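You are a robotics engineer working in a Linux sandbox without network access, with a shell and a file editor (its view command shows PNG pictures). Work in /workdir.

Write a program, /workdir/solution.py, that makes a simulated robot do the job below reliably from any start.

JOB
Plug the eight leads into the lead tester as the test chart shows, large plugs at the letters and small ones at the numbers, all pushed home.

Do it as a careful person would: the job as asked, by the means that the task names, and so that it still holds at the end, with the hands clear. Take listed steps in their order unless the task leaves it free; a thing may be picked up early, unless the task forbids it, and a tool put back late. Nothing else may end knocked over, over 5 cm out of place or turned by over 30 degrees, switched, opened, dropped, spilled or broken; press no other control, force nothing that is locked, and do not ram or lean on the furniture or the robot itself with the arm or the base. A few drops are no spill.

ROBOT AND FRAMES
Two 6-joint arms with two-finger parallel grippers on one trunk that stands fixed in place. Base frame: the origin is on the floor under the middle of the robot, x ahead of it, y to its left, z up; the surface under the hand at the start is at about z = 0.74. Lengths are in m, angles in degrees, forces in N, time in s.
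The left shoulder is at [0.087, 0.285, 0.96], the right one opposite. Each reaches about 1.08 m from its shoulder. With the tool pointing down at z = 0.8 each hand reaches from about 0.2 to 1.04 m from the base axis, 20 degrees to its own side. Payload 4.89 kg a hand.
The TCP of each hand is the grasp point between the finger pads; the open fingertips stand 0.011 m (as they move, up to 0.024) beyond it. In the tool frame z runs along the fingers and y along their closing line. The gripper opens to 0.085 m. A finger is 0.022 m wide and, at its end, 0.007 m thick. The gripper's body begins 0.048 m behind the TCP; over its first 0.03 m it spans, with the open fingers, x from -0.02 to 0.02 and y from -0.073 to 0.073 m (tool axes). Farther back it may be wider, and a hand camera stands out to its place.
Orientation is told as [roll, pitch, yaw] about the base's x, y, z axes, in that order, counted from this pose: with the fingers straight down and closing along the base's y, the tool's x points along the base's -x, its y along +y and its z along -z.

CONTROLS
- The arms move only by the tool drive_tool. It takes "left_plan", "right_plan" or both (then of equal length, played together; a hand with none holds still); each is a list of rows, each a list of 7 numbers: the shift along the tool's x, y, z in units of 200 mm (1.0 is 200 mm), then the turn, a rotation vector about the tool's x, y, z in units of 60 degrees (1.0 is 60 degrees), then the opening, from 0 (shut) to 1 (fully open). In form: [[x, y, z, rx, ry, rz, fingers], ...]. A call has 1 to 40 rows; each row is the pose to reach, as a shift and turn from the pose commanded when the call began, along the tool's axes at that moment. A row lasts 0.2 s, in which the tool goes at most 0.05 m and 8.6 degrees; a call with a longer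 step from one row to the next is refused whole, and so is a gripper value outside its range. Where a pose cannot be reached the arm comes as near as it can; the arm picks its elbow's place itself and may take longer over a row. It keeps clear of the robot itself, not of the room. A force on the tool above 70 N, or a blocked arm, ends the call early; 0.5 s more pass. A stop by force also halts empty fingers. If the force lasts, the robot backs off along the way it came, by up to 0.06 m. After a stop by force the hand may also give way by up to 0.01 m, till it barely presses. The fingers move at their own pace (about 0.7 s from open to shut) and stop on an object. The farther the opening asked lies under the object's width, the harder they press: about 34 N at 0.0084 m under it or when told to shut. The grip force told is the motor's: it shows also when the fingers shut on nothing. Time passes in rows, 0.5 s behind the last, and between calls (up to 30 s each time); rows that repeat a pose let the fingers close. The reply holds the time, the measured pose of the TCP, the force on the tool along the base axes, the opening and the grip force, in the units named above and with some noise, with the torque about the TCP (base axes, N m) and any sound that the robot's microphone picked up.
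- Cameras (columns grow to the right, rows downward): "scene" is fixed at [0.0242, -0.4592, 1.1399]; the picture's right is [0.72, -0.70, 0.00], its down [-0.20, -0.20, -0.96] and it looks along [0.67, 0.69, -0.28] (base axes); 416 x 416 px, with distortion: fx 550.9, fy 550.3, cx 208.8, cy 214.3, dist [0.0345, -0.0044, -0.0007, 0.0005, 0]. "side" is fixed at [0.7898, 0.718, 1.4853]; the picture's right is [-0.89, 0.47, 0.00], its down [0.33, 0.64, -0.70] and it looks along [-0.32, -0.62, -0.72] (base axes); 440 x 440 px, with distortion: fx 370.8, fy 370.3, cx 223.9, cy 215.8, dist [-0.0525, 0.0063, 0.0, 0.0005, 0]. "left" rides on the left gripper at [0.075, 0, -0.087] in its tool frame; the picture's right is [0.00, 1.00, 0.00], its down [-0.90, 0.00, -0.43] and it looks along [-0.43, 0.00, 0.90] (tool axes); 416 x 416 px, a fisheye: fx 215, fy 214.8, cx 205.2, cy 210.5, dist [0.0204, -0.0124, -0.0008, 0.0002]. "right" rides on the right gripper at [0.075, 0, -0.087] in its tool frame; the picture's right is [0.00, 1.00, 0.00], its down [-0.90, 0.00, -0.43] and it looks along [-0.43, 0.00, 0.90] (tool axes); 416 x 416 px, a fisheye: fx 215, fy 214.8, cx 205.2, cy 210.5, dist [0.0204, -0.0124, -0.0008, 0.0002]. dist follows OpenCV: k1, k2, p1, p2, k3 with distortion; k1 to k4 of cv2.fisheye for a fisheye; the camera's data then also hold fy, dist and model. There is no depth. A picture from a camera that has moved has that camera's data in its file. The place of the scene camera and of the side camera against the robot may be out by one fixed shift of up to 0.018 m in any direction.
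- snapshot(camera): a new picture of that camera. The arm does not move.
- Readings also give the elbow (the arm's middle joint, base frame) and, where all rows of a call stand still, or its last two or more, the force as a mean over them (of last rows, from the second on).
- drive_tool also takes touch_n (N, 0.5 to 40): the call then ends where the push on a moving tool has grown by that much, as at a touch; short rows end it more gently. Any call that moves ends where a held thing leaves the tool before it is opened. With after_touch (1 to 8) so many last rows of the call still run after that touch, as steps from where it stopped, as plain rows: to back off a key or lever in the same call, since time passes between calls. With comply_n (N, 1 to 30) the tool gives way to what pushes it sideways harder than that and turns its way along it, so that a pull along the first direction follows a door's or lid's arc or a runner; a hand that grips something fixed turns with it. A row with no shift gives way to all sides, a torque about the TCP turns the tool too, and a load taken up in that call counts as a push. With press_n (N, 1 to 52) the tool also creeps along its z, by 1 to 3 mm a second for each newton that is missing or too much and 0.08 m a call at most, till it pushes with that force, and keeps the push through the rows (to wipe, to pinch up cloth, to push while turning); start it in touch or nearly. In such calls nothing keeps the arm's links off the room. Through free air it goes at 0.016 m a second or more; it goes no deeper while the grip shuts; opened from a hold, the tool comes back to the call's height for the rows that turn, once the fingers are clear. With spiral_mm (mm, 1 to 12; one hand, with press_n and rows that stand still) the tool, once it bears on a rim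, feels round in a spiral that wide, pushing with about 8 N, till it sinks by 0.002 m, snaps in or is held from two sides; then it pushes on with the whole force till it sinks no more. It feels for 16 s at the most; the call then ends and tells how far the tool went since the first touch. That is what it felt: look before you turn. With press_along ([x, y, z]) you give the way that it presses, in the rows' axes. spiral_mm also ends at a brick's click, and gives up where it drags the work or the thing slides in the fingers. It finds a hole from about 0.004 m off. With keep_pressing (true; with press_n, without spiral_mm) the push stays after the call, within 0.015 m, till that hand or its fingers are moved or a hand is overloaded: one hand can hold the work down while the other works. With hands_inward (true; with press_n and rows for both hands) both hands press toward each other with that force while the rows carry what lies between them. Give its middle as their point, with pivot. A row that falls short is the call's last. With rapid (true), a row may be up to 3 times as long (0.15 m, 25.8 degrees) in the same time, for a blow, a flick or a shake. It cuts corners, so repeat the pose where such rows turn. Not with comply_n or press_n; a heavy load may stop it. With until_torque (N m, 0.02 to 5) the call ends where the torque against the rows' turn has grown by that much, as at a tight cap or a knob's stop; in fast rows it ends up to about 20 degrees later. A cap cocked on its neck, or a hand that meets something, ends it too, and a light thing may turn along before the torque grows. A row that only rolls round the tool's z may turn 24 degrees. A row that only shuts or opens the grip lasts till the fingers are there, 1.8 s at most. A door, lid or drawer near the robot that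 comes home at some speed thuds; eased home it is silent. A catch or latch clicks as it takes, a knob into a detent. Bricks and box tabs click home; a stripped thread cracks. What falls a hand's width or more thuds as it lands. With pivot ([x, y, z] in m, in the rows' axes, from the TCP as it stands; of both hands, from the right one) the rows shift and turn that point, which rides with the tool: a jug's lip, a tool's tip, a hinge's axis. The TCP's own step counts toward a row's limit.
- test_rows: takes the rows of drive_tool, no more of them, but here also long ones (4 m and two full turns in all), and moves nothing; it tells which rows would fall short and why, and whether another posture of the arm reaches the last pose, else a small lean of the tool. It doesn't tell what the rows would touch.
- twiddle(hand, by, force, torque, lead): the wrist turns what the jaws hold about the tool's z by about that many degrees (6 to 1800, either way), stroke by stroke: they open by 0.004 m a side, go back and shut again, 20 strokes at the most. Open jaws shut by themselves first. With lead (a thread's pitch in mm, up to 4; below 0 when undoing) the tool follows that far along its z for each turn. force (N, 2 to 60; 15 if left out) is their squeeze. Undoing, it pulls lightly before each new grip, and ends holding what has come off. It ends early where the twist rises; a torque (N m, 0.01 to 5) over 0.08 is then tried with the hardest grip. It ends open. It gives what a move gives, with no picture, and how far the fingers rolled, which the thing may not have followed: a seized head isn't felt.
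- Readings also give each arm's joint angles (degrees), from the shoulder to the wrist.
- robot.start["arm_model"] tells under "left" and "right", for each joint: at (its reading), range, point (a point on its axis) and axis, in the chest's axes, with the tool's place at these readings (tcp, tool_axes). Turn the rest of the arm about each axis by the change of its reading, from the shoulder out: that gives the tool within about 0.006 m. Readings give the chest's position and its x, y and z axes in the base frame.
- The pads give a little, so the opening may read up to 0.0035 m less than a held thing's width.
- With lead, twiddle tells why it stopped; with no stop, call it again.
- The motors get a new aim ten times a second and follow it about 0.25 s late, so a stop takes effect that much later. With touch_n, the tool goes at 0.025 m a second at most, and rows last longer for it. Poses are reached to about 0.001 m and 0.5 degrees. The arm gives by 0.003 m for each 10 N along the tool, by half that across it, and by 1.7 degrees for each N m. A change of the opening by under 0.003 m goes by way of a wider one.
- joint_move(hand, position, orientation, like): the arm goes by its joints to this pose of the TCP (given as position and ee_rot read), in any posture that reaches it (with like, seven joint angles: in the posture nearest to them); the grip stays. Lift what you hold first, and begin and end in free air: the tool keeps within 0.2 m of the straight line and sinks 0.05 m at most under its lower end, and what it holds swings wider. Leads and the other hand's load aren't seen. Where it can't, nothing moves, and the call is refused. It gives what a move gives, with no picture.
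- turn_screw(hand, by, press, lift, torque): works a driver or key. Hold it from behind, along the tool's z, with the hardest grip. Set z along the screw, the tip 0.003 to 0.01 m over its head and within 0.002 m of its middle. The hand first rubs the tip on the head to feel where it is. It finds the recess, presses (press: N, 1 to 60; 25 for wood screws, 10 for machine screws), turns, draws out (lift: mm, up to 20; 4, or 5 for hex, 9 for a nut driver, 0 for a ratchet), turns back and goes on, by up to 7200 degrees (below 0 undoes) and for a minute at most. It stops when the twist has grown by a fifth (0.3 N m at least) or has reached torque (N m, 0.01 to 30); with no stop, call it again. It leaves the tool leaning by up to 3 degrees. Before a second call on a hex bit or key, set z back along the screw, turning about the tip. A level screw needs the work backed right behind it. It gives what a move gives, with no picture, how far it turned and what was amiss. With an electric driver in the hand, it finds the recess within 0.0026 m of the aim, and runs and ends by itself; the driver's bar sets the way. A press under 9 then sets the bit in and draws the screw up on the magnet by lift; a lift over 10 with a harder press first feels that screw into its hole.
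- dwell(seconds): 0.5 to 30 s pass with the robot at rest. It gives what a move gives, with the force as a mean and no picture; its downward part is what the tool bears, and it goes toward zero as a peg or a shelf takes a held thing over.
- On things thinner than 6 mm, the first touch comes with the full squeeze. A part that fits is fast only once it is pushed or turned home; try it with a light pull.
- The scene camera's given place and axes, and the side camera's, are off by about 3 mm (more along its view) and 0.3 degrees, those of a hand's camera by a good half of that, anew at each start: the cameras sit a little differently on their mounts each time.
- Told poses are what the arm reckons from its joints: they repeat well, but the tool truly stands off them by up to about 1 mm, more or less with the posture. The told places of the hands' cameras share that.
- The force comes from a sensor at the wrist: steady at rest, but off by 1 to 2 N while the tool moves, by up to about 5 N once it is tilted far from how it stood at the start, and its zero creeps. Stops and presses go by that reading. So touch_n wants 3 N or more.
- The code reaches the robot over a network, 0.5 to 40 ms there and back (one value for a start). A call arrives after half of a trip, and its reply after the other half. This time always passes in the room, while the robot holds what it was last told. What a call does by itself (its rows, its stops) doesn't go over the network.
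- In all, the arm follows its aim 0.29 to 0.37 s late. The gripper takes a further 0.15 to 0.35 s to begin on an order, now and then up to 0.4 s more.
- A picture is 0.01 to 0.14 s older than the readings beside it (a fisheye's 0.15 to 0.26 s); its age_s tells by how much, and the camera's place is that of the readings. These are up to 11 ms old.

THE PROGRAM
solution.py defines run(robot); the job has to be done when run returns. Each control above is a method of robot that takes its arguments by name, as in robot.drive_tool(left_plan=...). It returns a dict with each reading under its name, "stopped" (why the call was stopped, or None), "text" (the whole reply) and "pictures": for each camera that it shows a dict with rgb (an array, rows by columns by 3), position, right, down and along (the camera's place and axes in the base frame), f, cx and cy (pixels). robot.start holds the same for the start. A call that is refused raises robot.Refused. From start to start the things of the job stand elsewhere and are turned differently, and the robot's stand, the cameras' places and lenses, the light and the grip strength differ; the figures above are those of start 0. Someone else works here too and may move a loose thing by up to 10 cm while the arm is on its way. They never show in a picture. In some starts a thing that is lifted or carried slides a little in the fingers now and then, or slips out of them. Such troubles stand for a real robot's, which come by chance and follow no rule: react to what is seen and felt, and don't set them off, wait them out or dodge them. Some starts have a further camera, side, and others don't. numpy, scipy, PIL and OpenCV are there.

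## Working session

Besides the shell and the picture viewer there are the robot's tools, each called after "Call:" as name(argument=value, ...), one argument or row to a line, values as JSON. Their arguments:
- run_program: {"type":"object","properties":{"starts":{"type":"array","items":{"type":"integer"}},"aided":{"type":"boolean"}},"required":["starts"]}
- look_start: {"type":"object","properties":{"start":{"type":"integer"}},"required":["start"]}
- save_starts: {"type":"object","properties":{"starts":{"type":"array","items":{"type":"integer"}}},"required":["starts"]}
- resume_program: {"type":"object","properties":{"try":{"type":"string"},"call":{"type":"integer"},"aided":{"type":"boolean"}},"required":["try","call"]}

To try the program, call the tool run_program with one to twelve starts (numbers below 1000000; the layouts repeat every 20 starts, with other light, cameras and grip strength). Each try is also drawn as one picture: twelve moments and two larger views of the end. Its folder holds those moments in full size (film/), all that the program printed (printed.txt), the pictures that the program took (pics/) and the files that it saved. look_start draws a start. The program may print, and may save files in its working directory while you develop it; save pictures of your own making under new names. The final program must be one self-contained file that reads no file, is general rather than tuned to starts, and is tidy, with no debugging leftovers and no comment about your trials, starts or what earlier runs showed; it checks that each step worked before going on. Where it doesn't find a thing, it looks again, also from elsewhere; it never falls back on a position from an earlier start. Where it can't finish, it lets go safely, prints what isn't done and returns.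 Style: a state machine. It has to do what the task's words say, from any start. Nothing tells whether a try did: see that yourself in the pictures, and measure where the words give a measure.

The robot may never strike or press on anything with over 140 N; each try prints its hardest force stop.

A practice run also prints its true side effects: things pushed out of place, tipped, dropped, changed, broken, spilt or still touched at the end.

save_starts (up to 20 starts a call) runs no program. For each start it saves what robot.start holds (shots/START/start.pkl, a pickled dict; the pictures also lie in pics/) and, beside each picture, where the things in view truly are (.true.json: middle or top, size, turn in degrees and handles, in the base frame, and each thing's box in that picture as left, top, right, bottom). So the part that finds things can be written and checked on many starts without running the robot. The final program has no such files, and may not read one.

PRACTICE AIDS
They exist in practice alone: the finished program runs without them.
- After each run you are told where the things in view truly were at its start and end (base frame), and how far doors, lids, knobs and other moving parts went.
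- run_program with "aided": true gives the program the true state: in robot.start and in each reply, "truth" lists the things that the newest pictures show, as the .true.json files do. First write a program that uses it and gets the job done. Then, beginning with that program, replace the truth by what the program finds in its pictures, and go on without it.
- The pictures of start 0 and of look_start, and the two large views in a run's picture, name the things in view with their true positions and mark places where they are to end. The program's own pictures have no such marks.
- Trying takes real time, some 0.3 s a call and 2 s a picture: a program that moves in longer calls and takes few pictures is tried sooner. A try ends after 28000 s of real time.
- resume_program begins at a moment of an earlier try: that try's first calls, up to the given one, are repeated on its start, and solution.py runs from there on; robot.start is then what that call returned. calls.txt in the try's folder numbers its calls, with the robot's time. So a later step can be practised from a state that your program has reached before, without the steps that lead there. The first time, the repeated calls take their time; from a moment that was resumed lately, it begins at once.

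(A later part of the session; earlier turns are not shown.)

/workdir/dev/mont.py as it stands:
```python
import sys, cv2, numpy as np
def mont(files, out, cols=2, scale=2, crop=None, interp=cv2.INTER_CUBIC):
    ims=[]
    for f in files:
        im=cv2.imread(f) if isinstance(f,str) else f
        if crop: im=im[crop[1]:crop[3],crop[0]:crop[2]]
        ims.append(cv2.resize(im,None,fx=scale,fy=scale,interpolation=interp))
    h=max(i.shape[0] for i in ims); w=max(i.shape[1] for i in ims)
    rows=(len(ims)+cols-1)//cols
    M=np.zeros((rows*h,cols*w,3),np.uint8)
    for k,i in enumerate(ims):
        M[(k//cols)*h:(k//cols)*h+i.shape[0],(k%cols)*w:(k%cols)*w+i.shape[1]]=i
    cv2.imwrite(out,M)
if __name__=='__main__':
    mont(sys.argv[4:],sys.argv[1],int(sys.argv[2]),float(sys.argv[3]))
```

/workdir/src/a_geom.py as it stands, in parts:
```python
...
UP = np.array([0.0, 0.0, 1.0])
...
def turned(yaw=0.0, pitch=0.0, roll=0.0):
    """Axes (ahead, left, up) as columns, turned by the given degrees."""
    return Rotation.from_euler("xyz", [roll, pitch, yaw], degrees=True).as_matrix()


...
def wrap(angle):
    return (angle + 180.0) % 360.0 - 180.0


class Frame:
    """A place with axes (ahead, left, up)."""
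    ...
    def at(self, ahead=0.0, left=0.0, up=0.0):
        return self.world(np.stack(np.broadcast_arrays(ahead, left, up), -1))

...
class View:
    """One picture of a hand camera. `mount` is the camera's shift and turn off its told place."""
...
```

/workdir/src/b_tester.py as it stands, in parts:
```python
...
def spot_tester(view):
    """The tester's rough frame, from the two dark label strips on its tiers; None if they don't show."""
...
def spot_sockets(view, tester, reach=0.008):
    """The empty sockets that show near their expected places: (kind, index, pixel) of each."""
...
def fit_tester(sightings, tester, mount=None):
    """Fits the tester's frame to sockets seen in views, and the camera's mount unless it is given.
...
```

```bash
cd /workdir; cat > src/e_hand.py <<'E'


# ---------------------------------------------------------------- the hands

FULL_OPENING = 0.085
CAMERA = np.array([-0.075, 0.0, 0.087])     # in the hand's frame (ahead, left, up)
TOOL = np.diag([-1.0, 1.0, -1.0])           # the tool's axes in the hand's frame
WRIST_OFFSET = 0.1333


class Hand:
    """One arm with its camera. A pose is (x, y, z, yaw, pitch, roll); the yaw is not wrapped."""

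    def __init__(self, robot, side):
        self.robot, self.side = robot, side
        self.sign = 1 if side == "left" else -1
        self.base = np.array(robot.start["arm_model"][side]["point"][0][:2]) + robot.start["chest position"][:2]
        self.mount = np.zeros(6)
        self.opening = FULL_OPENING
        self.aim = np.zeros(6)
        self.read(robot.start)
        self.aim = self.pose.copy()

    def read(self, reply):
        roll, pitch, yaw = reply[self.side + "_ee_rot"]
        self.pose = np.array([*reply[self.side + "_position"], self.aim[3] + wrap(yaw - self.aim[3]), pitch, roll])
        self.force = np.array(reply.get(self.side + "_mean force", reply[self.side + "_ft_force"]), float)
        self.width = reply[self.side + "_width"]
        self.heard = str(reply.get("heard", ""))
        self.stopped = reply["stopped"]

    @property
    def frame(self):
        return Frame(self.pose[:3], turned(*self.pose[3:]))

    def wrist_turn(self, point, yaw):
        """The last joint's angle with the fingers down at this point, or None if the point is out of reach."""
        dx, dy = point[:2] - self.base
        radius = math.hypot(dx, dy)
        if not 0.26 < radius < 0.89:
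            return None
        return yaw - math.degrees(math.atan2(dy, dx) + self.sign * math.asin(WRIST_OFFSET / radius))

    def reaches(self, point, yaw):
        turn = self.wrist_turn(point, yaw)
        return turn is not None and abs(turn) < 168

    def move(self, *poses, opening=None, step=0.045, rest=0, **options):
        """Drives through the poses and rests there for so many rows. Returns False if it was stopped."""
        if opening is not None:
            self.opening = min(opening, FULL_OPENING)
        path, last = [], self.aim
        for pose in poses or [self.aim]:
            pose = np.array([*pose, 0, 0][:6], float)
            count = max(1, math.ceil(np.linalg.norm(pose[:3] - last[:3]) / step),
                        math.ceil(np.abs(pose[3:] - last[3:]).sum() / 8.4))
            path += [last + (pose - last) * (i + 1) / count for i in range(count)]
            last = pose
        path += [last] * rest
        while path:
            count = sum(1 for _ in itertools.takewhile(lambda p: abs(p[3] - self.aim[3]) < 150, path[:40]))
            part, path = path[:count], path[count:]
            axes = turned(*self.aim[3:]) @ TOOL
            rows = [[*((pose[:3] - self.aim[:3]) @ axes / 0.2),
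                     *(Rotation.from_matrix(axes.T @ turned(*pose[3:]) @ TOOL).as_rotvec(degrees=True) / 60),
                     self.opening / FULL_OPENING] for pose in part]
            reply = self.robot.drive_tool(**{self.side + "_plan": np.array(rows).tolist()}, **options)
            self.aim = part[-1]
            self.read(reply)
            if self.stopped or "commanded pose is now" in reply["text"]:
                self.aim = self.pose.copy()
            if self.stopped:
                return False
        return True

    def look(self):
        return View(self.robot.snapshot(camera=self.side)["pictures"][self.side], self.mount)

    def pose_for_camera(self, point, yaw, pitch=0.0):
        return np.array([*(point - turned(yaw, pitch) @ CAMERA), yaw, pitch, 0.0])
E
cat > dev/dbg.py <<'E'


import pickle as _pk, time as _tm
class Logged:
    def __init__(self, robot):
        self._r = robot; self.start = robot.start; self.Refused = robot.Refused; self.n = 0; self.last = {}
    def __getattr__(self, name):
        def call(**kw):
            t0 = _tm.time()
            r = getattr(self._r, name)(**kw)
            self.n += 1
            if name == 'snapshot':
                d = dict(r); d['last'] = self.last; d['hand'] = DEBUG.get('state', lambda: None)()
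                _pk.dump(d, open(f'v_{self.n:04d}.pkl', 'wb'))
                print(f'  [{self.n}] snap {kw["camera"]}')
            elif 't' in r:
                self.last = {k: v for k, v in r.items() if k not in ('pictures', 'truth', 'text')}
                s = 'left' if 'left_plan' in kw or kw.get('hand') == 'left' or name == 'dwell' else 'right'
                o = {k: v for k, v in kw.items() if not k.endswith('plan')}
                print(f"  [{self.n}] t={r['t']} ({_tm.time()-t0:.0f}s) {s[0]} n={len(kw.get(s+'_plan', []))} {o or ''} p={r[s+'_position']} r={r[s+'_ee_rot']} F={r.get(s+'_mean force', r[s+'_ft_force'])} w={r[s+'_width']} {r.get('heard', '')} {r['stopped'] or ''}")
            return r
        return call
DEBUG = {}
E
cat > dev/e6.py <<'E'

def run(robot):
    robot = Logged(robot)
    L, R = Hand(robot, 'left'), Hand(robot, 'right')
    tester = spot_tester(View(robot.start['pictures']['left'], L.mount))
    R.move([0.25, -0.6, 1.1, 0])
    L.move(L.pose_for_camera(tester.at(-0.08, 0, 0.36), tester.yaw), rest=2)
    tester = spot_tester(L.look())
    L.move(L.pose_for_camera(np.array([*tester.at(-0.14)[:2], 1.03]), 0, -62), rest=2); L.look()
    S = []
    for a, l, u, y, p in [(-0.16, 0, 0.17, 0, -30), (-0.12, 0.10, 0.18, -45, -15), (-0.12, -0.10, 0.18, 45, -15), (-0.11, 0, 0.14, 0, 0)]:
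        L.move(L.pose_for_camera(tester.at(a, l, u), tester.yaw+y, p), rest=2)
        v = L.look(); so = spot_sockets(v, tester); S.append((v, so))
        print(len(so), end=' ')
    tester, L.mount, miss = fit_tester(S, tester)
    print('FIT', tester.origin.round(4), round(tester.yaw, 2), (L.mount*1000).round(1), round(miss, 3))
    _pk.dump((tester.origin, tester.yaw, L.mount), open('fit.pkl', 'wb'))
    for l in (0.27, 0.0, -0.27):
        L.move(L.pose_for_camera(np.array([tester.origin[0]-0.13, tester.origin[1]+l, 1.0]), 0), rest=2); L.look()
    th = {t['name']: t for t in robot.start['truth']}
    for nm in ('green lead small plug', 'yellow lead large plug', 'yellow lead small plug'):
        t = th[nm]; c = np.array(t['centre']); y = t['yaw']+90
        L.move([*(c+0.11*UP), y+70], rest=2); L.look()
        L.move([*(c+0.075*UP), y], rest=2); L.look()
    a = turned(y)[:, 0]
    L.move([*(c+0.05*UP-0.002*a), y], opening=0.028)
    L.move([*(c+0.0205*UP-0.002*a), y], touch_n=6)
    L.move(opening=0)
    L.move([*(c+0.035*UP-0.002*a), y], rest=2); L.look()
    L.move([*(c+0.0205*UP-0.002*a), y])
    L.move(opening=0.028)
    L.move([*(c+0.1*UP-0.002*a), y])
E
cat src/a_geom.py src/b_tester.py src/e_hand.py dev/dbg.py dev/e6.py > solution.py
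```

```text
(no output)
```

Call:
run_program(
  starts=[3,5,8,17],
  aided=true,
)

```text
start 3: the program ran to its end; ended at 55 s after 39 calls; force stops 0; side effects: none; picture: runs/008_start3/film.png
truly, at the start (base frame, m): red test lead middle [0.369, 0.241, 0.743]; red lead large plug middle [0.462, 0.198, 0.747], turned -121.0 degrees; red lead small plug middle [0.404, 0.198, 0.746], turned -121.0 degrees; orange test lead middle [0.413, -0.173, 0.743]; orange lead large plug middle [0.511, -0.199, 0.747], turned -112.0 degrees; orange lead small plug middle [0.457, -0.21, 0.746], turned -111.0 degrees; yellow test lead middle [0.338, 0.056, 0.743]; yellow lead large plug middle [0.437, 0.029, 0.747], turned -120.0 degrees; yellow lead small plug middle [0.38, 0.028, 0.746], turned -120.0 degrees; green test lead middle [0.375, -0.121, 0.743]; green lead large plug middle [0.475, -0.1, 0.747], turned -82.0 degrees; green lead small plug middle [0.429, -0.137, 0.746], turned -88.0 degrees; blue test lead middle [0.365, 0.306, 0.743]; blue lead large plug middle [0.454, 0.256, 0.747], turned -126.0 degrees; blue lead small plug middle [0.397, 0.26, 0.746], turned -126.0 degrees; purple test lead middle [0.336, -0.046, 0.743]
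truly, at the end (base frame, m): red test lead middle [0.369, 0.241, 0.743]; red lead large plug middle [0.462, 0.198, 0.747], turned -121.0 degrees; red lead small plug middle [0.404, 0.198, 0.746], turned -121.0 degrees; orange test lead middle [0.413, -0.173, 0.743]; orange lead large plug middle [0.511, -0.199, 0.747], turned -112.0 degrees; orange lead small plug middle [0.457, -0.21, 0.746], turned -111.0 degrees; yellow test lead middle [0.338, 0.056, 0.743]; yellow lead large plug middle [0.437, 0.029, 0.747], turned -120.0 degrees; yellow lead small plug middle [0.38, 0.028, 0.746], turned -120.0 degrees; green test lead middle [0.375, -0.121, 0.743]; green lead large plug middle [0.475, -0.1, 0.747], turned -82.0 degrees; green lead small plug middle [0.429, -0.137, 0.746], turned -88.0 degrees; blue test lead middle [0.365, 0.306, 0.743]; blue lead large plug middle [0.454, 0.256, 0.747], turned -126.0 degrees; blue lead small plug middle [0.397, 0.26, 0.746], turned -126.0 degrees; purple test lead middle [0.336, -0.046, 0.743]
] r=[-0.5, -61.8, 0.3] F=[-1.48, 1.6, 1.41] w=0.0851  
  [5] snap left
  [6] t=13.2 (2s) l n=7  p=[0.4899, 0.0335, 0.8719] r=[0.2, -29.9, 5.6] F=[0.28, 0.04, 1.17] w=0.0851  
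  [7] snap left
14   [8] t=15.9 (3s) l n=10  p=[0.4858, 0.0659, 0.8557] r=[-0.2, -15.0, -39.4] F=[0.09, -0.83, -0.08] w=0.0851  
  [9] snap left
13   [10] t=19.2 (3s) l n=13  p=[0.4925, 0.001, 0.8557] r=[0.2, -14.8, 50.5] F=[0.09, 0.63, 1.22] w=0.0851  
  [11] snap left
11   [12] t=21.9 (3s) l n=10  p=[0.5069, 0.0351, 0.7934] r=[0.2, -0.1, 5.4] F=[0.44, -0.37, 0.45] w=0.0851  
  [13] snap left
3 FIT [0.5426 0.0379 0.7399] 5.35 [ 1.1  0.2 -1.   3.3  2.4  3.4] 0.1
  [14] t=24.5 (2s) l n=9  p=[0.4876, 0.3078, 0.9134] r=[0.1, 0.1, 0.1] F=[-0.31, 0.33, -0.07] w=0.0851  
  [15] snap left
  [16] t=27.0 (2s) l n=9  p=[0.4872, 0.0376, 0.913] r=[0.2, 0.1, 0.1] F=[0.28, -0.47, -0.14] w=0.0851  
  [17] snap left
  [18] t=29.5 (2s) l n=9  p=[0.4873, -0.2325, 0.9125] r=[0.2, 0.1, 0.1] F=[0.16, -0.57, 0.16] w=0.0851  
  [19] snap left
  [20] t=32.4 (3s) l n=11  p=[0.429, -0.137, 0.8565] r=[-0.1, -0.1, 71.9] F=[0.16, -0.47, 0.05] w=0.0851  
  [21] snap left
  [22] t=35.2 (2s) l n=11  p=[0.429, -0.1374, 0.821] r=[-0.1, 0.0, 2.0] F=[0.62, -0.22, 0.52] w=0.0851  
  [23] snap left
  [24] t=37.3 (2s) l n=7  p=[0.4373, 0.0288, 0.8572] r=[0.0, 0.1, 40.1] F=[0.12, 0.19, 0.04] w=0.0851  
  [25] snap left
  [26] t=40.2 (2s) l n=11  p=[0.4373, 0.0288, 0.822] r=[0.1, 0.2, -30.0] F=[0.35, -0.19, 0.68] w=0.0851  
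  [27] snap left
  [28] t=43.1 (3s) l n=11  p=[0.38, 0.0282, 0.8557] r=[0.3, 0.1, 40.0] F=[0.22, -0.17, -0.14] w=0.0851  
  [29] snap left
  [30] t=46.0 (2s) l n=11  p=[0.3803, 0.0278, 0.8209] r=[-0.1, 0.0, -30.0] F=[0.17, -0.23, 0.42] w=0.0851  
  [31] snap left
  [32] t=47.6 (1s) l n=1  p=[0.3783, 0.0294, 0.796] r=[0.0, 0.1, -30.0] F=[-0.2, -0.2, 0.1] w=0.0276  
  [33] t=49.4 (2s) l n=1 {'touch_n': 6} p=[0.3784, 0.0292, 0.7662] r=[0.0, 0.2, -30.0] F=[0.3, 0.0, 0.3] w=0.0276  
  [34] t=50.7 (2s) l n=1  p=[0.3784, 0.0293, 0.7662] r=[0.0, 0.2, -30.0] F=[0.34, -0.17, 0.29] w=0.015  
  [35] t=51.9 (3s) l n=3  p=[0.378, 0.0294, 0.781] r=[0.0, 0.2, -30.0] F=[0.05, -0.05, -0.04] w=0.015  
  [36] snap left
  [37] t=52.8 (2s) l n=1  p=[0.3784, 0.0291, 0.7669] r=[0.0, 0.1, -30.0] F=[-0.1, -0.1, 0.5] w=0.015  
  [38] t=54.0 (2s) l n=1  p=[0.3784, 0.0292, 0.767] r=[0.0, 0.1, -30.0] F=[0.23, -0.12, 0.39] w=0.028  
  [39] t=55.1 (1s) l n=2  p=[0.3781, 0.0292, 0.8458] r=[-0.1, 0.0, -29.9] F=[0.2, -0.4, -0.5] w=0.028

start 5: the program ran to its end; ended at 59 s after 39 calls; force stops 0; side effects: none; picture: runs/008_start5/film.png
truly, at the start (base frame, m): red test lead middle [0.524, 0.378, 0.743]; red lead large plug middle [0.627, 0.371, 0.747], turned -101.0 degrees; red lead small plug middle [0.573, 0.35, 0.746], turned -101.0 degrees; orange test lead middle [0.563, -0.083, 0.743]; orange lead large plug middle [0.663, -0.061, 0.747], turned -84.0 degrees; orange lead small plug middle [0.618, -0.096, 0.746], turned -84.0 degrees; yellow test lead middle [0.447, 0.171, 0.743]; yellow lead large plug middle [0.541, 0.213, 0.747], turned -72.0 degrees; yellow lead small plug middle [0.503, 0.169, 0.746], turned -72.0 degrees; green test lead middle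 [0.443, 0.077, 0.744]; green lead large plug middle [0.519, 0.009, 0.747], turned -135.0 degrees; green lead small plug middle [0.469, 0.032, 0.746], turned -132.0 degrees; blue test lead middle [0.471, 0.459, 0.743]; blue lead large plug middle [0.567, 0.425, 0.747], turned -116.0 degrees; blue lead small plug middle [0.51, 0.42, 0.746], turned -116.0 degrees; purple test lead middle [0.47, 0.096, 0.744]
truly, at the end (base frame, m): red test lead middle [0.524, 0.378, 0.743]; red lead large plug middle [0.627, 0.371, 0.747], turned -101.0 degrees; red lead small plug middle [0.573, 0.35, 0.746], turned -101.0 degrees; orange test lead middle [0.563, -0.083, 0.743]; orange lead large plug middle [0.663, -0.061, 0.747], turned -84.0 degrees; orange lead small plug middle [0.618, -0.096, 0.746], turned -84.0 degrees; yellow test lead middle [0.448, 0.17, 0.743]; yellow lead large plug middle [0.541, 0.213, 0.747], turned -72.0 degrees; yellow lead small plug middle [0.504, 0.169, 0.746], turned -72.0 degrees; green test lead middle [0.443, 0.077, 0.744]; green lead large plug middle [0.519, 0.009, 0.747], turned -135.0 degrees; green lead small plug middle [0.469, 0.032, 0.746], turned -132.0 degrees; blue test lead middle [0.471, 0.459, 0.743]; blue lead large plug middle [0.567, 0.425, 0.747], turned -116.0 degrees; blue lead small plug middle [0.51, 0.42, 0.746], turned -116.0 degrees; purple test lead middle [0.47, 0.096, 0.744]
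0554] r=[0.1, -62.0, -0.3] F=[-1.67, -2.16, 3.87] w=0.0852  
  [5] snap left
  [6] t=14.3 (2s) l n=7  p=[0.5924, 0.1577, 0.872] r=[-0.2, -30.1, 9.0] F=[-0.52, -1.1, 1.42] w=0.0852  
  [7] snap left
16   [8] t=17.1 (3s) l n=10  p=[0.5859, 0.1901, 0.8553] r=[-0.1, -14.9, -36.1] F=[-0.51, -0.94, 1.3] w=0.0852  
  [9] snap left
15   [10] t=20.4 (3s) l n=13  p=[0.5959, 0.1251, 0.855] r=[-0.2, -14.9, 53.9] F=[0.09, 0.17, 0.29] w=0.0852  
  [11] snap left
15   [12] t=23.2 (3s) l n=10  p=[0.6088, 0.16, 0.793] r=[0.2, 0.1, 9.0] F=[0.07, -0.27, 0.48] w=0.0852  
  [13] snap left
4 FIT [0.6418 0.1671 0.74  ] 8.45 [-0.6 -0.9  0.8  2.  -2.8 -3.8] 0.069
  [14] t=25.8 (2s) l n=9  p=[0.5869, 0.4369, 0.913] r=[-0.1, -0.1, 0.1] F=[-0.38, 0.45, 0.63] w=0.0852  
  [15] snap left
  [16] t=28.4 (2s) l n=9  p=[0.5868, 0.1667, 0.9128] r=[0.0, -0.1, 0.1] F=[0.22, -0.36, 0.36] w=0.0852  
  [17] snap left
  [18] t=30.9 (2s) l n=9  p=[0.5868, -0.1034, 0.913] r=[0.0, -0.1, 0.1] F=[0.06, -0.74, 0.48] w=0.0852  
  [19] snap left
  [20] t=33.1 (2s) l n=7  p=[0.4693, 0.0313, 0.856] r=[0.0, 0.0, 27.9] F=[-0.05, 0.49, 0.27] w=0.0852  
  [21] snap left
  [22] t=36.0 (3s) l n=11  p=[0.4688, 0.0316, 0.8211] r=[0.0, 0.2, -42.1] F=[0.05, -0.05, 0.44] w=0.0852  
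  [23] snap left
  [24] t=40.3 (4s) l n=18  p=[0.541, 0.2129, 0.8569] r=[-0.1, 0.1, 88.1] F=[0.22, 0.0, 0.16] w=0.0852  
  [25] snap left
  [26] t=43.3 (3s) l n=11  p=[0.5414, 0.2129, 0.8219] r=[-0.1, 0.2, 18.0] F=[0.27, -0.01, 0.68] w=0.0852  
  [27] snap left
  [28] t=46.2 (2s) l n=11  p=[0.5035, 0.1688, 0.8556] r=[-0.2, -0.1, 87.9] F=[0.22, 0.02, 0.63] w=0.0852  
  [29] snap left
  [30] t=49.2 (3s) l n=11  p=[0.5035, 0.1685, 0.8208] r=[-0.1, 0.0, 18.1] F=[0.3, -0.05, 0.58] w=0.0852  
  [31] snap left
  [32] t=50.8 (2s) l n=1  p=[0.5012, 0.1679, 0.796] r=[0.1, 0.2, 18.1] F=[0.1, 0.0, 0.7] w=0.0281  
  [33] t=52.7 (2s) l n=1 {'touch_n': 6} p=[0.5012, 0.1678, 0.7666] r=[0.1, 0.2, 18.1] F=[0.2, -0.2, 0.6] w=0.0281  
  [34] t=54.0 (2s) l n=1  p=[0.5012, 0.1678, 0.7666] r=[0.1, 0.2, 18.1] F=[0.06, -0.21, 0.67] w=0.0151  
  [35] t=55.4 (3s) l n=3  p=[0.5008, 0.1677, 0.7812] r=[0.1, 0.2, 18.1] F=[-0.03, 0.07, 0.17] w=0.0151  
  [36] snap left
  [37] t=56.3 (2s) l n=1  p=[0.5014, 0.1679, 0.7668] r=[0.1, 0.2, 18.1] F=[0.2, 0.0, 0.6] w=0.0151  
  [38] t=57.6 (1s) l n=1  p=[0.5014, 0.1679, 0.7668] r=[0.1, 0.2, 18.1] F=[0.12, 0.17, 0.73] w=0.0281  
  [39] t=58.7 (1s) l n=2  p=[0.5009, 0.1678, 0.8459] r=[0.0, 0.1, 18.1] F=[-0.4, 0.1, 0.5] w=0.0281

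start 8: the program ran to its end; ended at 55 s after 39 calls; force stops 0; side effects: none; picture: runs/008_start8/film.png
truly, at the start (base frame, m): red test lead middle [0.413, 0.201, 0.743]; red lead large plug middle [0.513, 0.215, 0.747], turned -104.0 degrees; red lead small plug middle [0.458, 0.198, 0.746], turned -104.0 degrees; orange test lead middle [0.345, -0.204, 0.743]; orange lead large plug middle [0.446, -0.224, 0.747], turned -107.0 degrees; orange lead small plug middle [0.39, -0.238, 0.746], turned -108.0 degrees; yellow test lead middle [0.336, -0.005, 0.743]; yellow lead large plug middle [0.438, -0.016, 0.747], turned -103.0 degrees; yellow lead small plug middle [0.383, -0.035, 0.746], turned -103.0 degrees; green test lead middle [0.304, -0.123, 0.743]; green lead large plug middle [0.401, -0.157, 0.747], turned -116.0 degrees; green lead small plug middle [0.344, -0.163, 0.746], turned -116.0 degrees; blue test lead middle [0.312, 0.202, 0.743]; blue lead large plug middle [0.4, 0.254, 0.747], turned -66.0 degrees; blue lead small plug middle [0.368, 0.207, 0.746], turned -66.0 degrees; purple test lead middle [0.382, -0.087, 0.743]
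truly, at the end (base frame, m): red test lead middle [0.413, 0.201, 0.743]; red lead large plug middle [0.513, 0.215, 0.747], turned -104.0 degrees; red lead small plug middle [0.458, 0.198, 0.746], turned -104.0 degrees; orange test lead middle [0.345, -0.204, 0.743]; orange lead large plug middle [0.446, -0.224, 0.747], turned -107.0 degrees; orange lead small plug middle [0.39, -0.238, 0.746], turned -108.0 degrees; yellow test lead middle [0.336, -0.005, 0.743]; yellow lead large plug middle [0.438, -0.016, 0.747], turned -103.0 degrees; yellow lead small plug middle [0.383, -0.035, 0.746], turned -103.0 degrees; green test lead middle [0.304, -0.123, 0.743]; green lead large plug middle [0.401, -0.157, 0.747], turned -116.0 degrees; green lead small plug middle [0.344, -0.163, 0.746], turned -116.0 degrees; blue test lead middle [0.312, 0.202, 0.743]; blue lead large plug middle [0.4, 0.254, 0.747], turned -66.0 degrees; blue lead small plug middle [0.368, 0.207, 0.746], turned -66.0 degrees; purple test lead middle [0.382, -0.087, 0.743]
68, 2.98] w=0.0851  
  [5] snap left
  [6] t=12.8 (1s) l n=7  p=[0.4975, 0.0118, 0.872] r=[0.2, -30.0, -9.6] F=[0.69, -1.1, 1.04] w=0.0851  
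  [7] snap left
16   [8] t=15.4 (3s) l n=10  p=[0.5016, 0.0439, 0.8555] r=[-0.1, -15.0, -54.6] F=[-0.06, -0.36, 0.74] w=0.0851  
  [9] snap left
15   [10] t=18.7 (3s) l n=13  p=[0.4907, -0.021, 0.8552] r=[-0.1, -14.9, 35.5] F=[0.26, -0.22, 0.3] w=0.0851  
  [11] snap left
15   [12] t=21.4 (3s) l n=10  p=[0.514, 0.0087, 0.7934] r=[0.0, 0.0, -9.6] F=[-0.19, -0.26, 0.36] w=0.0851  
  [13] snap left
4 FIT [0.5495 0.0025 0.7394] -9.78 [-1.4  0.1 -1.2  4.4 -0.9 -0. ] 0.057
  [14] t=24.0 (3s) l n=9  p=[0.4945, 0.2725, 0.9134] r=[0.2, -0.1, -0.1] F=[-0.49, 0.13, 0.2] w=0.0851  
  [15] snap left
  [16] t=26.5 (2s) l n=9  p=[0.494, 0.0019, 0.9128] r=[0.2, -0.1, -0.1] F=[-0.01, -0.67, 0.11] w=0.0851  
  [17] snap left
  [18] t=28.9 (2s) l n=9  p=[0.4938, -0.2676, 0.9127] r=[0.2, -0.1, -0.1] F=[0.13, -0.53, 0.33] w=0.0851  
  [19] snap left
  [20] t=31.2 (2s) l n=8  p=[0.3436, -0.1633, 0.8565] r=[0.2, 0.0, 44.0] F=[-0.03, -0.07, 0.27] w=0.0851  
  [21] snap left
  [22] t=34.1 (2s) l n=11  p=[0.3439, -0.1636, 0.8216] r=[0.2, 0.2, -26.1] F=[0.04, -0.29, 0.63] w=0.0851  
  [23] snap left
  [24] t=37.1 (3s) l n=12  p=[0.4375, -0.0165, 0.8571] r=[0.1, -0.2, 56.9] F=[-0.2, -0.17, 0.31] w=0.0851  
  [25] snap left
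  [26] t=40.0 (2s) l n=11  p=[0.4376, -0.0165, 0.8218] r=[0.1, 0.0, -13.2] F=[0.05, -0.35, 0.65] w=0.0851  
  [27] snap left
  [28] t=42.8 (2s) l n=11  p=[0.3824, -0.0351, 0.8562] r=[-0.2, 0.0, 56.9] F=[-0.05, -0.05, 0.1] w=0.0851  
  [29] snap left
  [30] t=45.7 (3s) l n=11  p=[0.3829, -0.0354, 0.8214] r=[0.0, 0.1, -13.0] F=[-0.32, -0.34, 0.65] w=0.0851  
  [31] snap left
  [32] t=47.3 (1s) l n=1  p=[0.3812, -0.0346, 0.7963] r=[0.0, 0.2, -13.0] F=[0.0, -0.2, 0.5] w=0.0284  
  [33] t=49.2 (2s) l n=1 {'touch_n': 6} p=[0.3812, -0.0345, 0.7667] r=[0.0, 0.2, -13.0] F=[0.2, -0.1, 0.4] w=0.0284  
  [34] t=50.6 (2s) l n=1  p=[0.3812, -0.0345, 0.7666] r=[0.0, 0.2, -13.0] F=[0.06, -0.12, 0.71] w=0.0148  
  [35] t=51.9 (2s) l n=3  p=[0.3811, -0.0342, 0.7809] r=[0.0, 0.2, -13.0] F=[-0.1, -0.07, 0.11] w=0.0148  
  [36] snap left
  [37] t=52.7 (2s) l n=1  p=[0.3812, -0.0344, 0.7668] r=[0.0, 0.2, -13.0] F=[0.0, 0.3, 0.9] w=0.0148  
  [38] t=54.0 (2s) l n=1  p=[0.3811, -0.0344, 0.7668] r=[0.0, 0.2, -13.0] F=[-0.02, 0.11, 0.63] w=0.0275  
  [39] t=55.0 (2s) l n=2  p=[0.381, -0.0344, 0.8467] r=[0.0, 0.1, -13.0] F=[-0.2, -0.3, -0.2] w=0.0275

start 17: the program ran to its end; ended at 55 s after 39 calls; force stops 0; side effects: none; picture: runs/008_start17/film.png
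truly, at the start (base frame, m): red test lead middle [0.454, 0.247, 0.743]; red lead large plug middle [0.544, 0.296, 0.747], turned -68.0 degrees; red lead small plug middle [0.51, 0.25, 0.746], turned -68.0 degrees; orange test lead middle [0.328, -0.218, 0.743]; orange lead large plug middle [0.428, -0.198, 0.747], turned -85.0 degrees; orange lead small plug middle [0.382, -0.232, 0.746], turned -85.0 degrees; yellow test lead middle [0.377, 0.046, 0.743]; yellow lead large plug middle [0.47, 0.087, 0.747], turned -73.0 degrees; yellow lead small plug middle [0.432, 0.044, 0.746], turned -73.0 degrees; green test lead middle [0.427, -0.071, 0.743]; green lead large plug middle [0.522, -0.032, 0.747], turned -74.0 degrees; green lead small plug middle [0.483, -0.075, 0.746], turned -74.0 degrees; blue test lead middle [0.257, 0.273, 0.743]; blue lead large plug middle [0.359, 0.276, 0.747], turned -95.0 degrees; blue lead small plug middle [0.308, 0.25, 0.746], turned -95.0 degrees; purple test lead middle [0.306, -0.039, 0.743]
truly, at the end (base frame, m): red test lead middle [0.454, 0.247, 0.743]; red lead large plug middle [0.544, 0.296, 0.747], turned -68.0 degrees; red lead small plug middle [0.51, 0.25, 0.746], turned -68.0 degrees; orange test lead middle [0.328, -0.218, 0.743]; orange lead large plug middle [0.428, -0.198, 0.747], turned -85.0 degrees; orange lead small plug middle [0.382, -0.232, 0.746], turned -85.0 degrees; yellow test lead middle [0.376, 0.046, 0.743]; yellow lead large plug middle [0.47, 0.087, 0.747], turned -73.0 degrees; yellow lead small plug middle [0.432, 0.044, 0.746], turned -72.0 degrees; green test lead middle [0.427, -0.071, 0.743]; green lead large plug middle [0.522, -0.032, 0.747], turned -74.0 degrees; green lead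 small plug middle [0.483, -0.075, 0.746], turned -74.0 degrees; blue test lead middle [0.257, 0.273, 0.743]; blue lead large plug middle [0.359, 0.276, 0.747], turned -95.0 degrees; blue lead small plug middle [0.308, 0.25, 0.746], turned -95.0 degrees; purple test lead middle [0.306, -0.039, 0.743]
.1, 0.1] F=[1.0, -1.22, 0.06] w=0.0853  
  [5] snap left
  [6] t=13.1 (1s) l n=7  p=[0.5465, -0.0072, 0.8727] r=[-0.2, -30.0, 5.0] F=[1.32, -0.81, -0.55] w=0.0853  
  [7] snap left
16   [8] t=15.7 (2s) l n=10  p=[0.5426, 0.0256, 0.8554] r=[0.0, -15.0, -39.9] F=[0.98, -0.84, -0.05] w=0.0853  
  [9] snap left
15   [10] t=18.9 (3s) l n=13  p=[0.5479, -0.0396, 0.8559] r=[0.0, -14.9, 50.0] F=[0.76, 0.03, -0.46] w=0.0853  
  [11] snap left
14   [12] t=21.5 (3s) l n=10  p=[0.5631, -0.0052, 0.7931] r=[0.1, -0.2, 5.1] F=[0.4, -0.1, -0.06] w=0.0853  
  [13] snap left
4 FIT [0.5952 0.0008 0.7401] 5.4 [ 0.7 -1.3 -0.1  1.7 -6.6  3.5] 0.067
  [14] t=24.1 (2s) l n=9  p=[0.5402, 0.2701, 0.9129] r=[-0.1, 0.1, 0.1] F=[-0.25, 0.92, -0.03] w=0.0853  
  [15] snap left
  [16] t=26.5 (3s) l n=9  p=[0.5403, 0.0003, 0.9135] r=[0.0, 0.1, 0.1] F=[0.8, -0.07, 0.21] w=0.0853  
  [17] snap left
  [18] t=28.9 (2s) l n=9  p=[0.5398, -0.2694, 0.9132] r=[0.0, 0.1, 0.1] F=[0.23, -0.18, 0.03] w=0.0853  
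  [19] snap left
  [20] t=32.1 (3s) l n=13  p=[0.4828, -0.0751, 0.8562] r=[-0.1, 0.0, 86.0] F=[0.22, 0.1, 0.11] w=0.0853  
  [21] snap left
  [22] t=34.9 (2s) l n=11  p=[0.4833, -0.0754, 0.8216] r=[0.0, 0.1, 16.0] F=[0.3, -0.4, 0.03] w=0.0853  
  [23] snap left
  [24] t=37.7 (2s) l n=11  p=[0.4704, 0.0869, 0.8575] r=[-0.1, -0.1, 87.2] F=[0.19, 0.15, 0.12] w=0.0853  
  [25] snap left
  [26] t=40.5 (3s) l n=11  p=[0.4706, 0.0863, 0.8222] r=[0.0, -0.1, 17.0] F=[0.5, 0.01, 0.63] w=0.0853  
  [27] snap left
  [28] t=43.4 (2s) l n=11  p=[0.4321, 0.0436, 0.8561] r=[-0.1, 0.0, 86.9] F=[0.68, 0.06, -0.12] w=0.0853  
  [29] snap left
  [30] t=46.1 (2s) l n=11  p=[0.4324, 0.0435, 0.821] r=[0.0, 0.0, 17.0] F=[0.48, 0.1, 0.36] w=0.0853  
  [31] snap left
  [32] t=47.5 (1s) l n=1  p=[0.4306, 0.0436, 0.7964] r=[-0.1, -0.1, 17.0] F=[-0.1, 0.3, 0.0] w=0.0279  
  [33] t=49.3 (2s) l n=1 {'touch_n': 6} p=[0.4306, 0.0433, 0.7669] r=[-0.1, -0.1, 17.0] F=[0.3, -0.1, 0.0] w=0.0279  
  [34] t=50.5 (3s) l n=1  p=[0.4306, 0.0433, 0.767] r=[-0.1, -0.1, 17.0] F=[0.35, -0.37, 0.28] w=0.0151  
  [35] t=51.7 (2s) l n=3  p=[0.4304, 0.0433, 0.7812] r=[-0.1, -0.1, 17.0] F=[0.21, 0.04, 0.07] w=0.0151  
  [36] snap left
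  [37] t=52.5 (1s) l n=1  p=[0.4306, 0.0433, 0.767] r=[-0.1, -0.1, 17.0] F=[-0.2, -0.4, 0.1] w=0.0151  
  [38] t=53.7 (1s) l n=1  p=[0.4306, 0.0433, 0.767] r=[-0.1, -0.1, 17.0] F=[0.09, 0.03, 0.13] w=0.0279  
  [39] t=54.7 (1s) l n=2  p=[0.4298, 0.0436, 0.8454] r=[-0.2, -0.1, 17.0] F=[0.4, -0.1, -0.8] w=0.0279
```

```bash
cd /workdir; ls runs; grep -h FIT runs/*/printed.txt
```

```text
002_start0
003_start0
004_start0
005_start0
006_start0
007_start0
008_start17
008_start3
008_start5
008_start8
4 FIT [0.5952 0.0008 0.7401] 5.4 [ 0.7 -1.3 -0.1  1.7 -6.6  3.5] 0.067
3 FIT [0.5426 0.0379 0.7399] 5.35 [ 1.1  0.2 -1.   3.3  2.4  3.4] 0.1
4 FIT [0.6418 0.1671 0.74  ] 8.45 [-0.6 -0.9  0.8  2.  -2.8 -3.8] 0.069
4 FIT [0.5495 0.0025 0.7394] -9.78 [-1.4  0.1 -1.2  4.4 -0.9 -0. ] 0.057
```

```bash
cd /workdir; ls src dev; cat > dev/lv.py <<'E'
import sys,pickle,glob,time; sys.path.insert(0,'/workdir/dev')
from mont import mont
for _f in sorted(glob.glob('/workdir/src/[a-e]_*.py')): exec(compile(open(_f).read(),_f,'exec'))
def load(run,n,mount=None):
    r=pickle.load(open(f'/workdir/runs/{run}/v_{n:04d}.pkl','rb'))
    if mount is None:
        if r.get('hand'): mount=r['hand']['mount'][list(r['pictures'])[0]]
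        else: mount=pickle.load(open(f'/workdir/runs/{run}/fit.pkl','rb'))[2]
    v=View(list(r['pictures'].values())[0],mount); v.r=r
    return v
def bgr(v): return np.ascontiguousarray(v.rgb[::-1,::-1,::-1]).astype(np.uint8)
def tester_of(run):
    o,y,_=pickle.load(open(f'/workdir/runs/{run}/fit.pkl','rb')); return Frame(o,turned(y))
E
python3 - <<'E'
import sys; sys.path.insert(0,'dev')
from lv import *
mont([bgr(load(f'008_start{s}',n)) for s in (3,5,17) for n in (5,17,29,31,36)],'v/a.png',5,0.95)
E
python3 - <<'E'
s=open('dev/dbg.py').read()
s=s.replace("class Logged:","_log = open('log.txt', 'w', buffering=1)\ndef dbg(*a): print(*a, file=_log)\nclass Logged:").replace("print(f'  [","dbg(f'  [").replace('print(f"  [','dbg(f"  [')
open('dev/dbg.py','w').write(s)
E
```

```text
dev:
base.py
dbg.py
e1.py
e2.py
e3.py
e4.py
e5.py
e6.py
lv.py
m1.py
m2.py
m3.py
m4.py
mont.py
t1.py
t2.py
x0.npy

src:
a_geom.py
b_tester.py
e_hand.py
```

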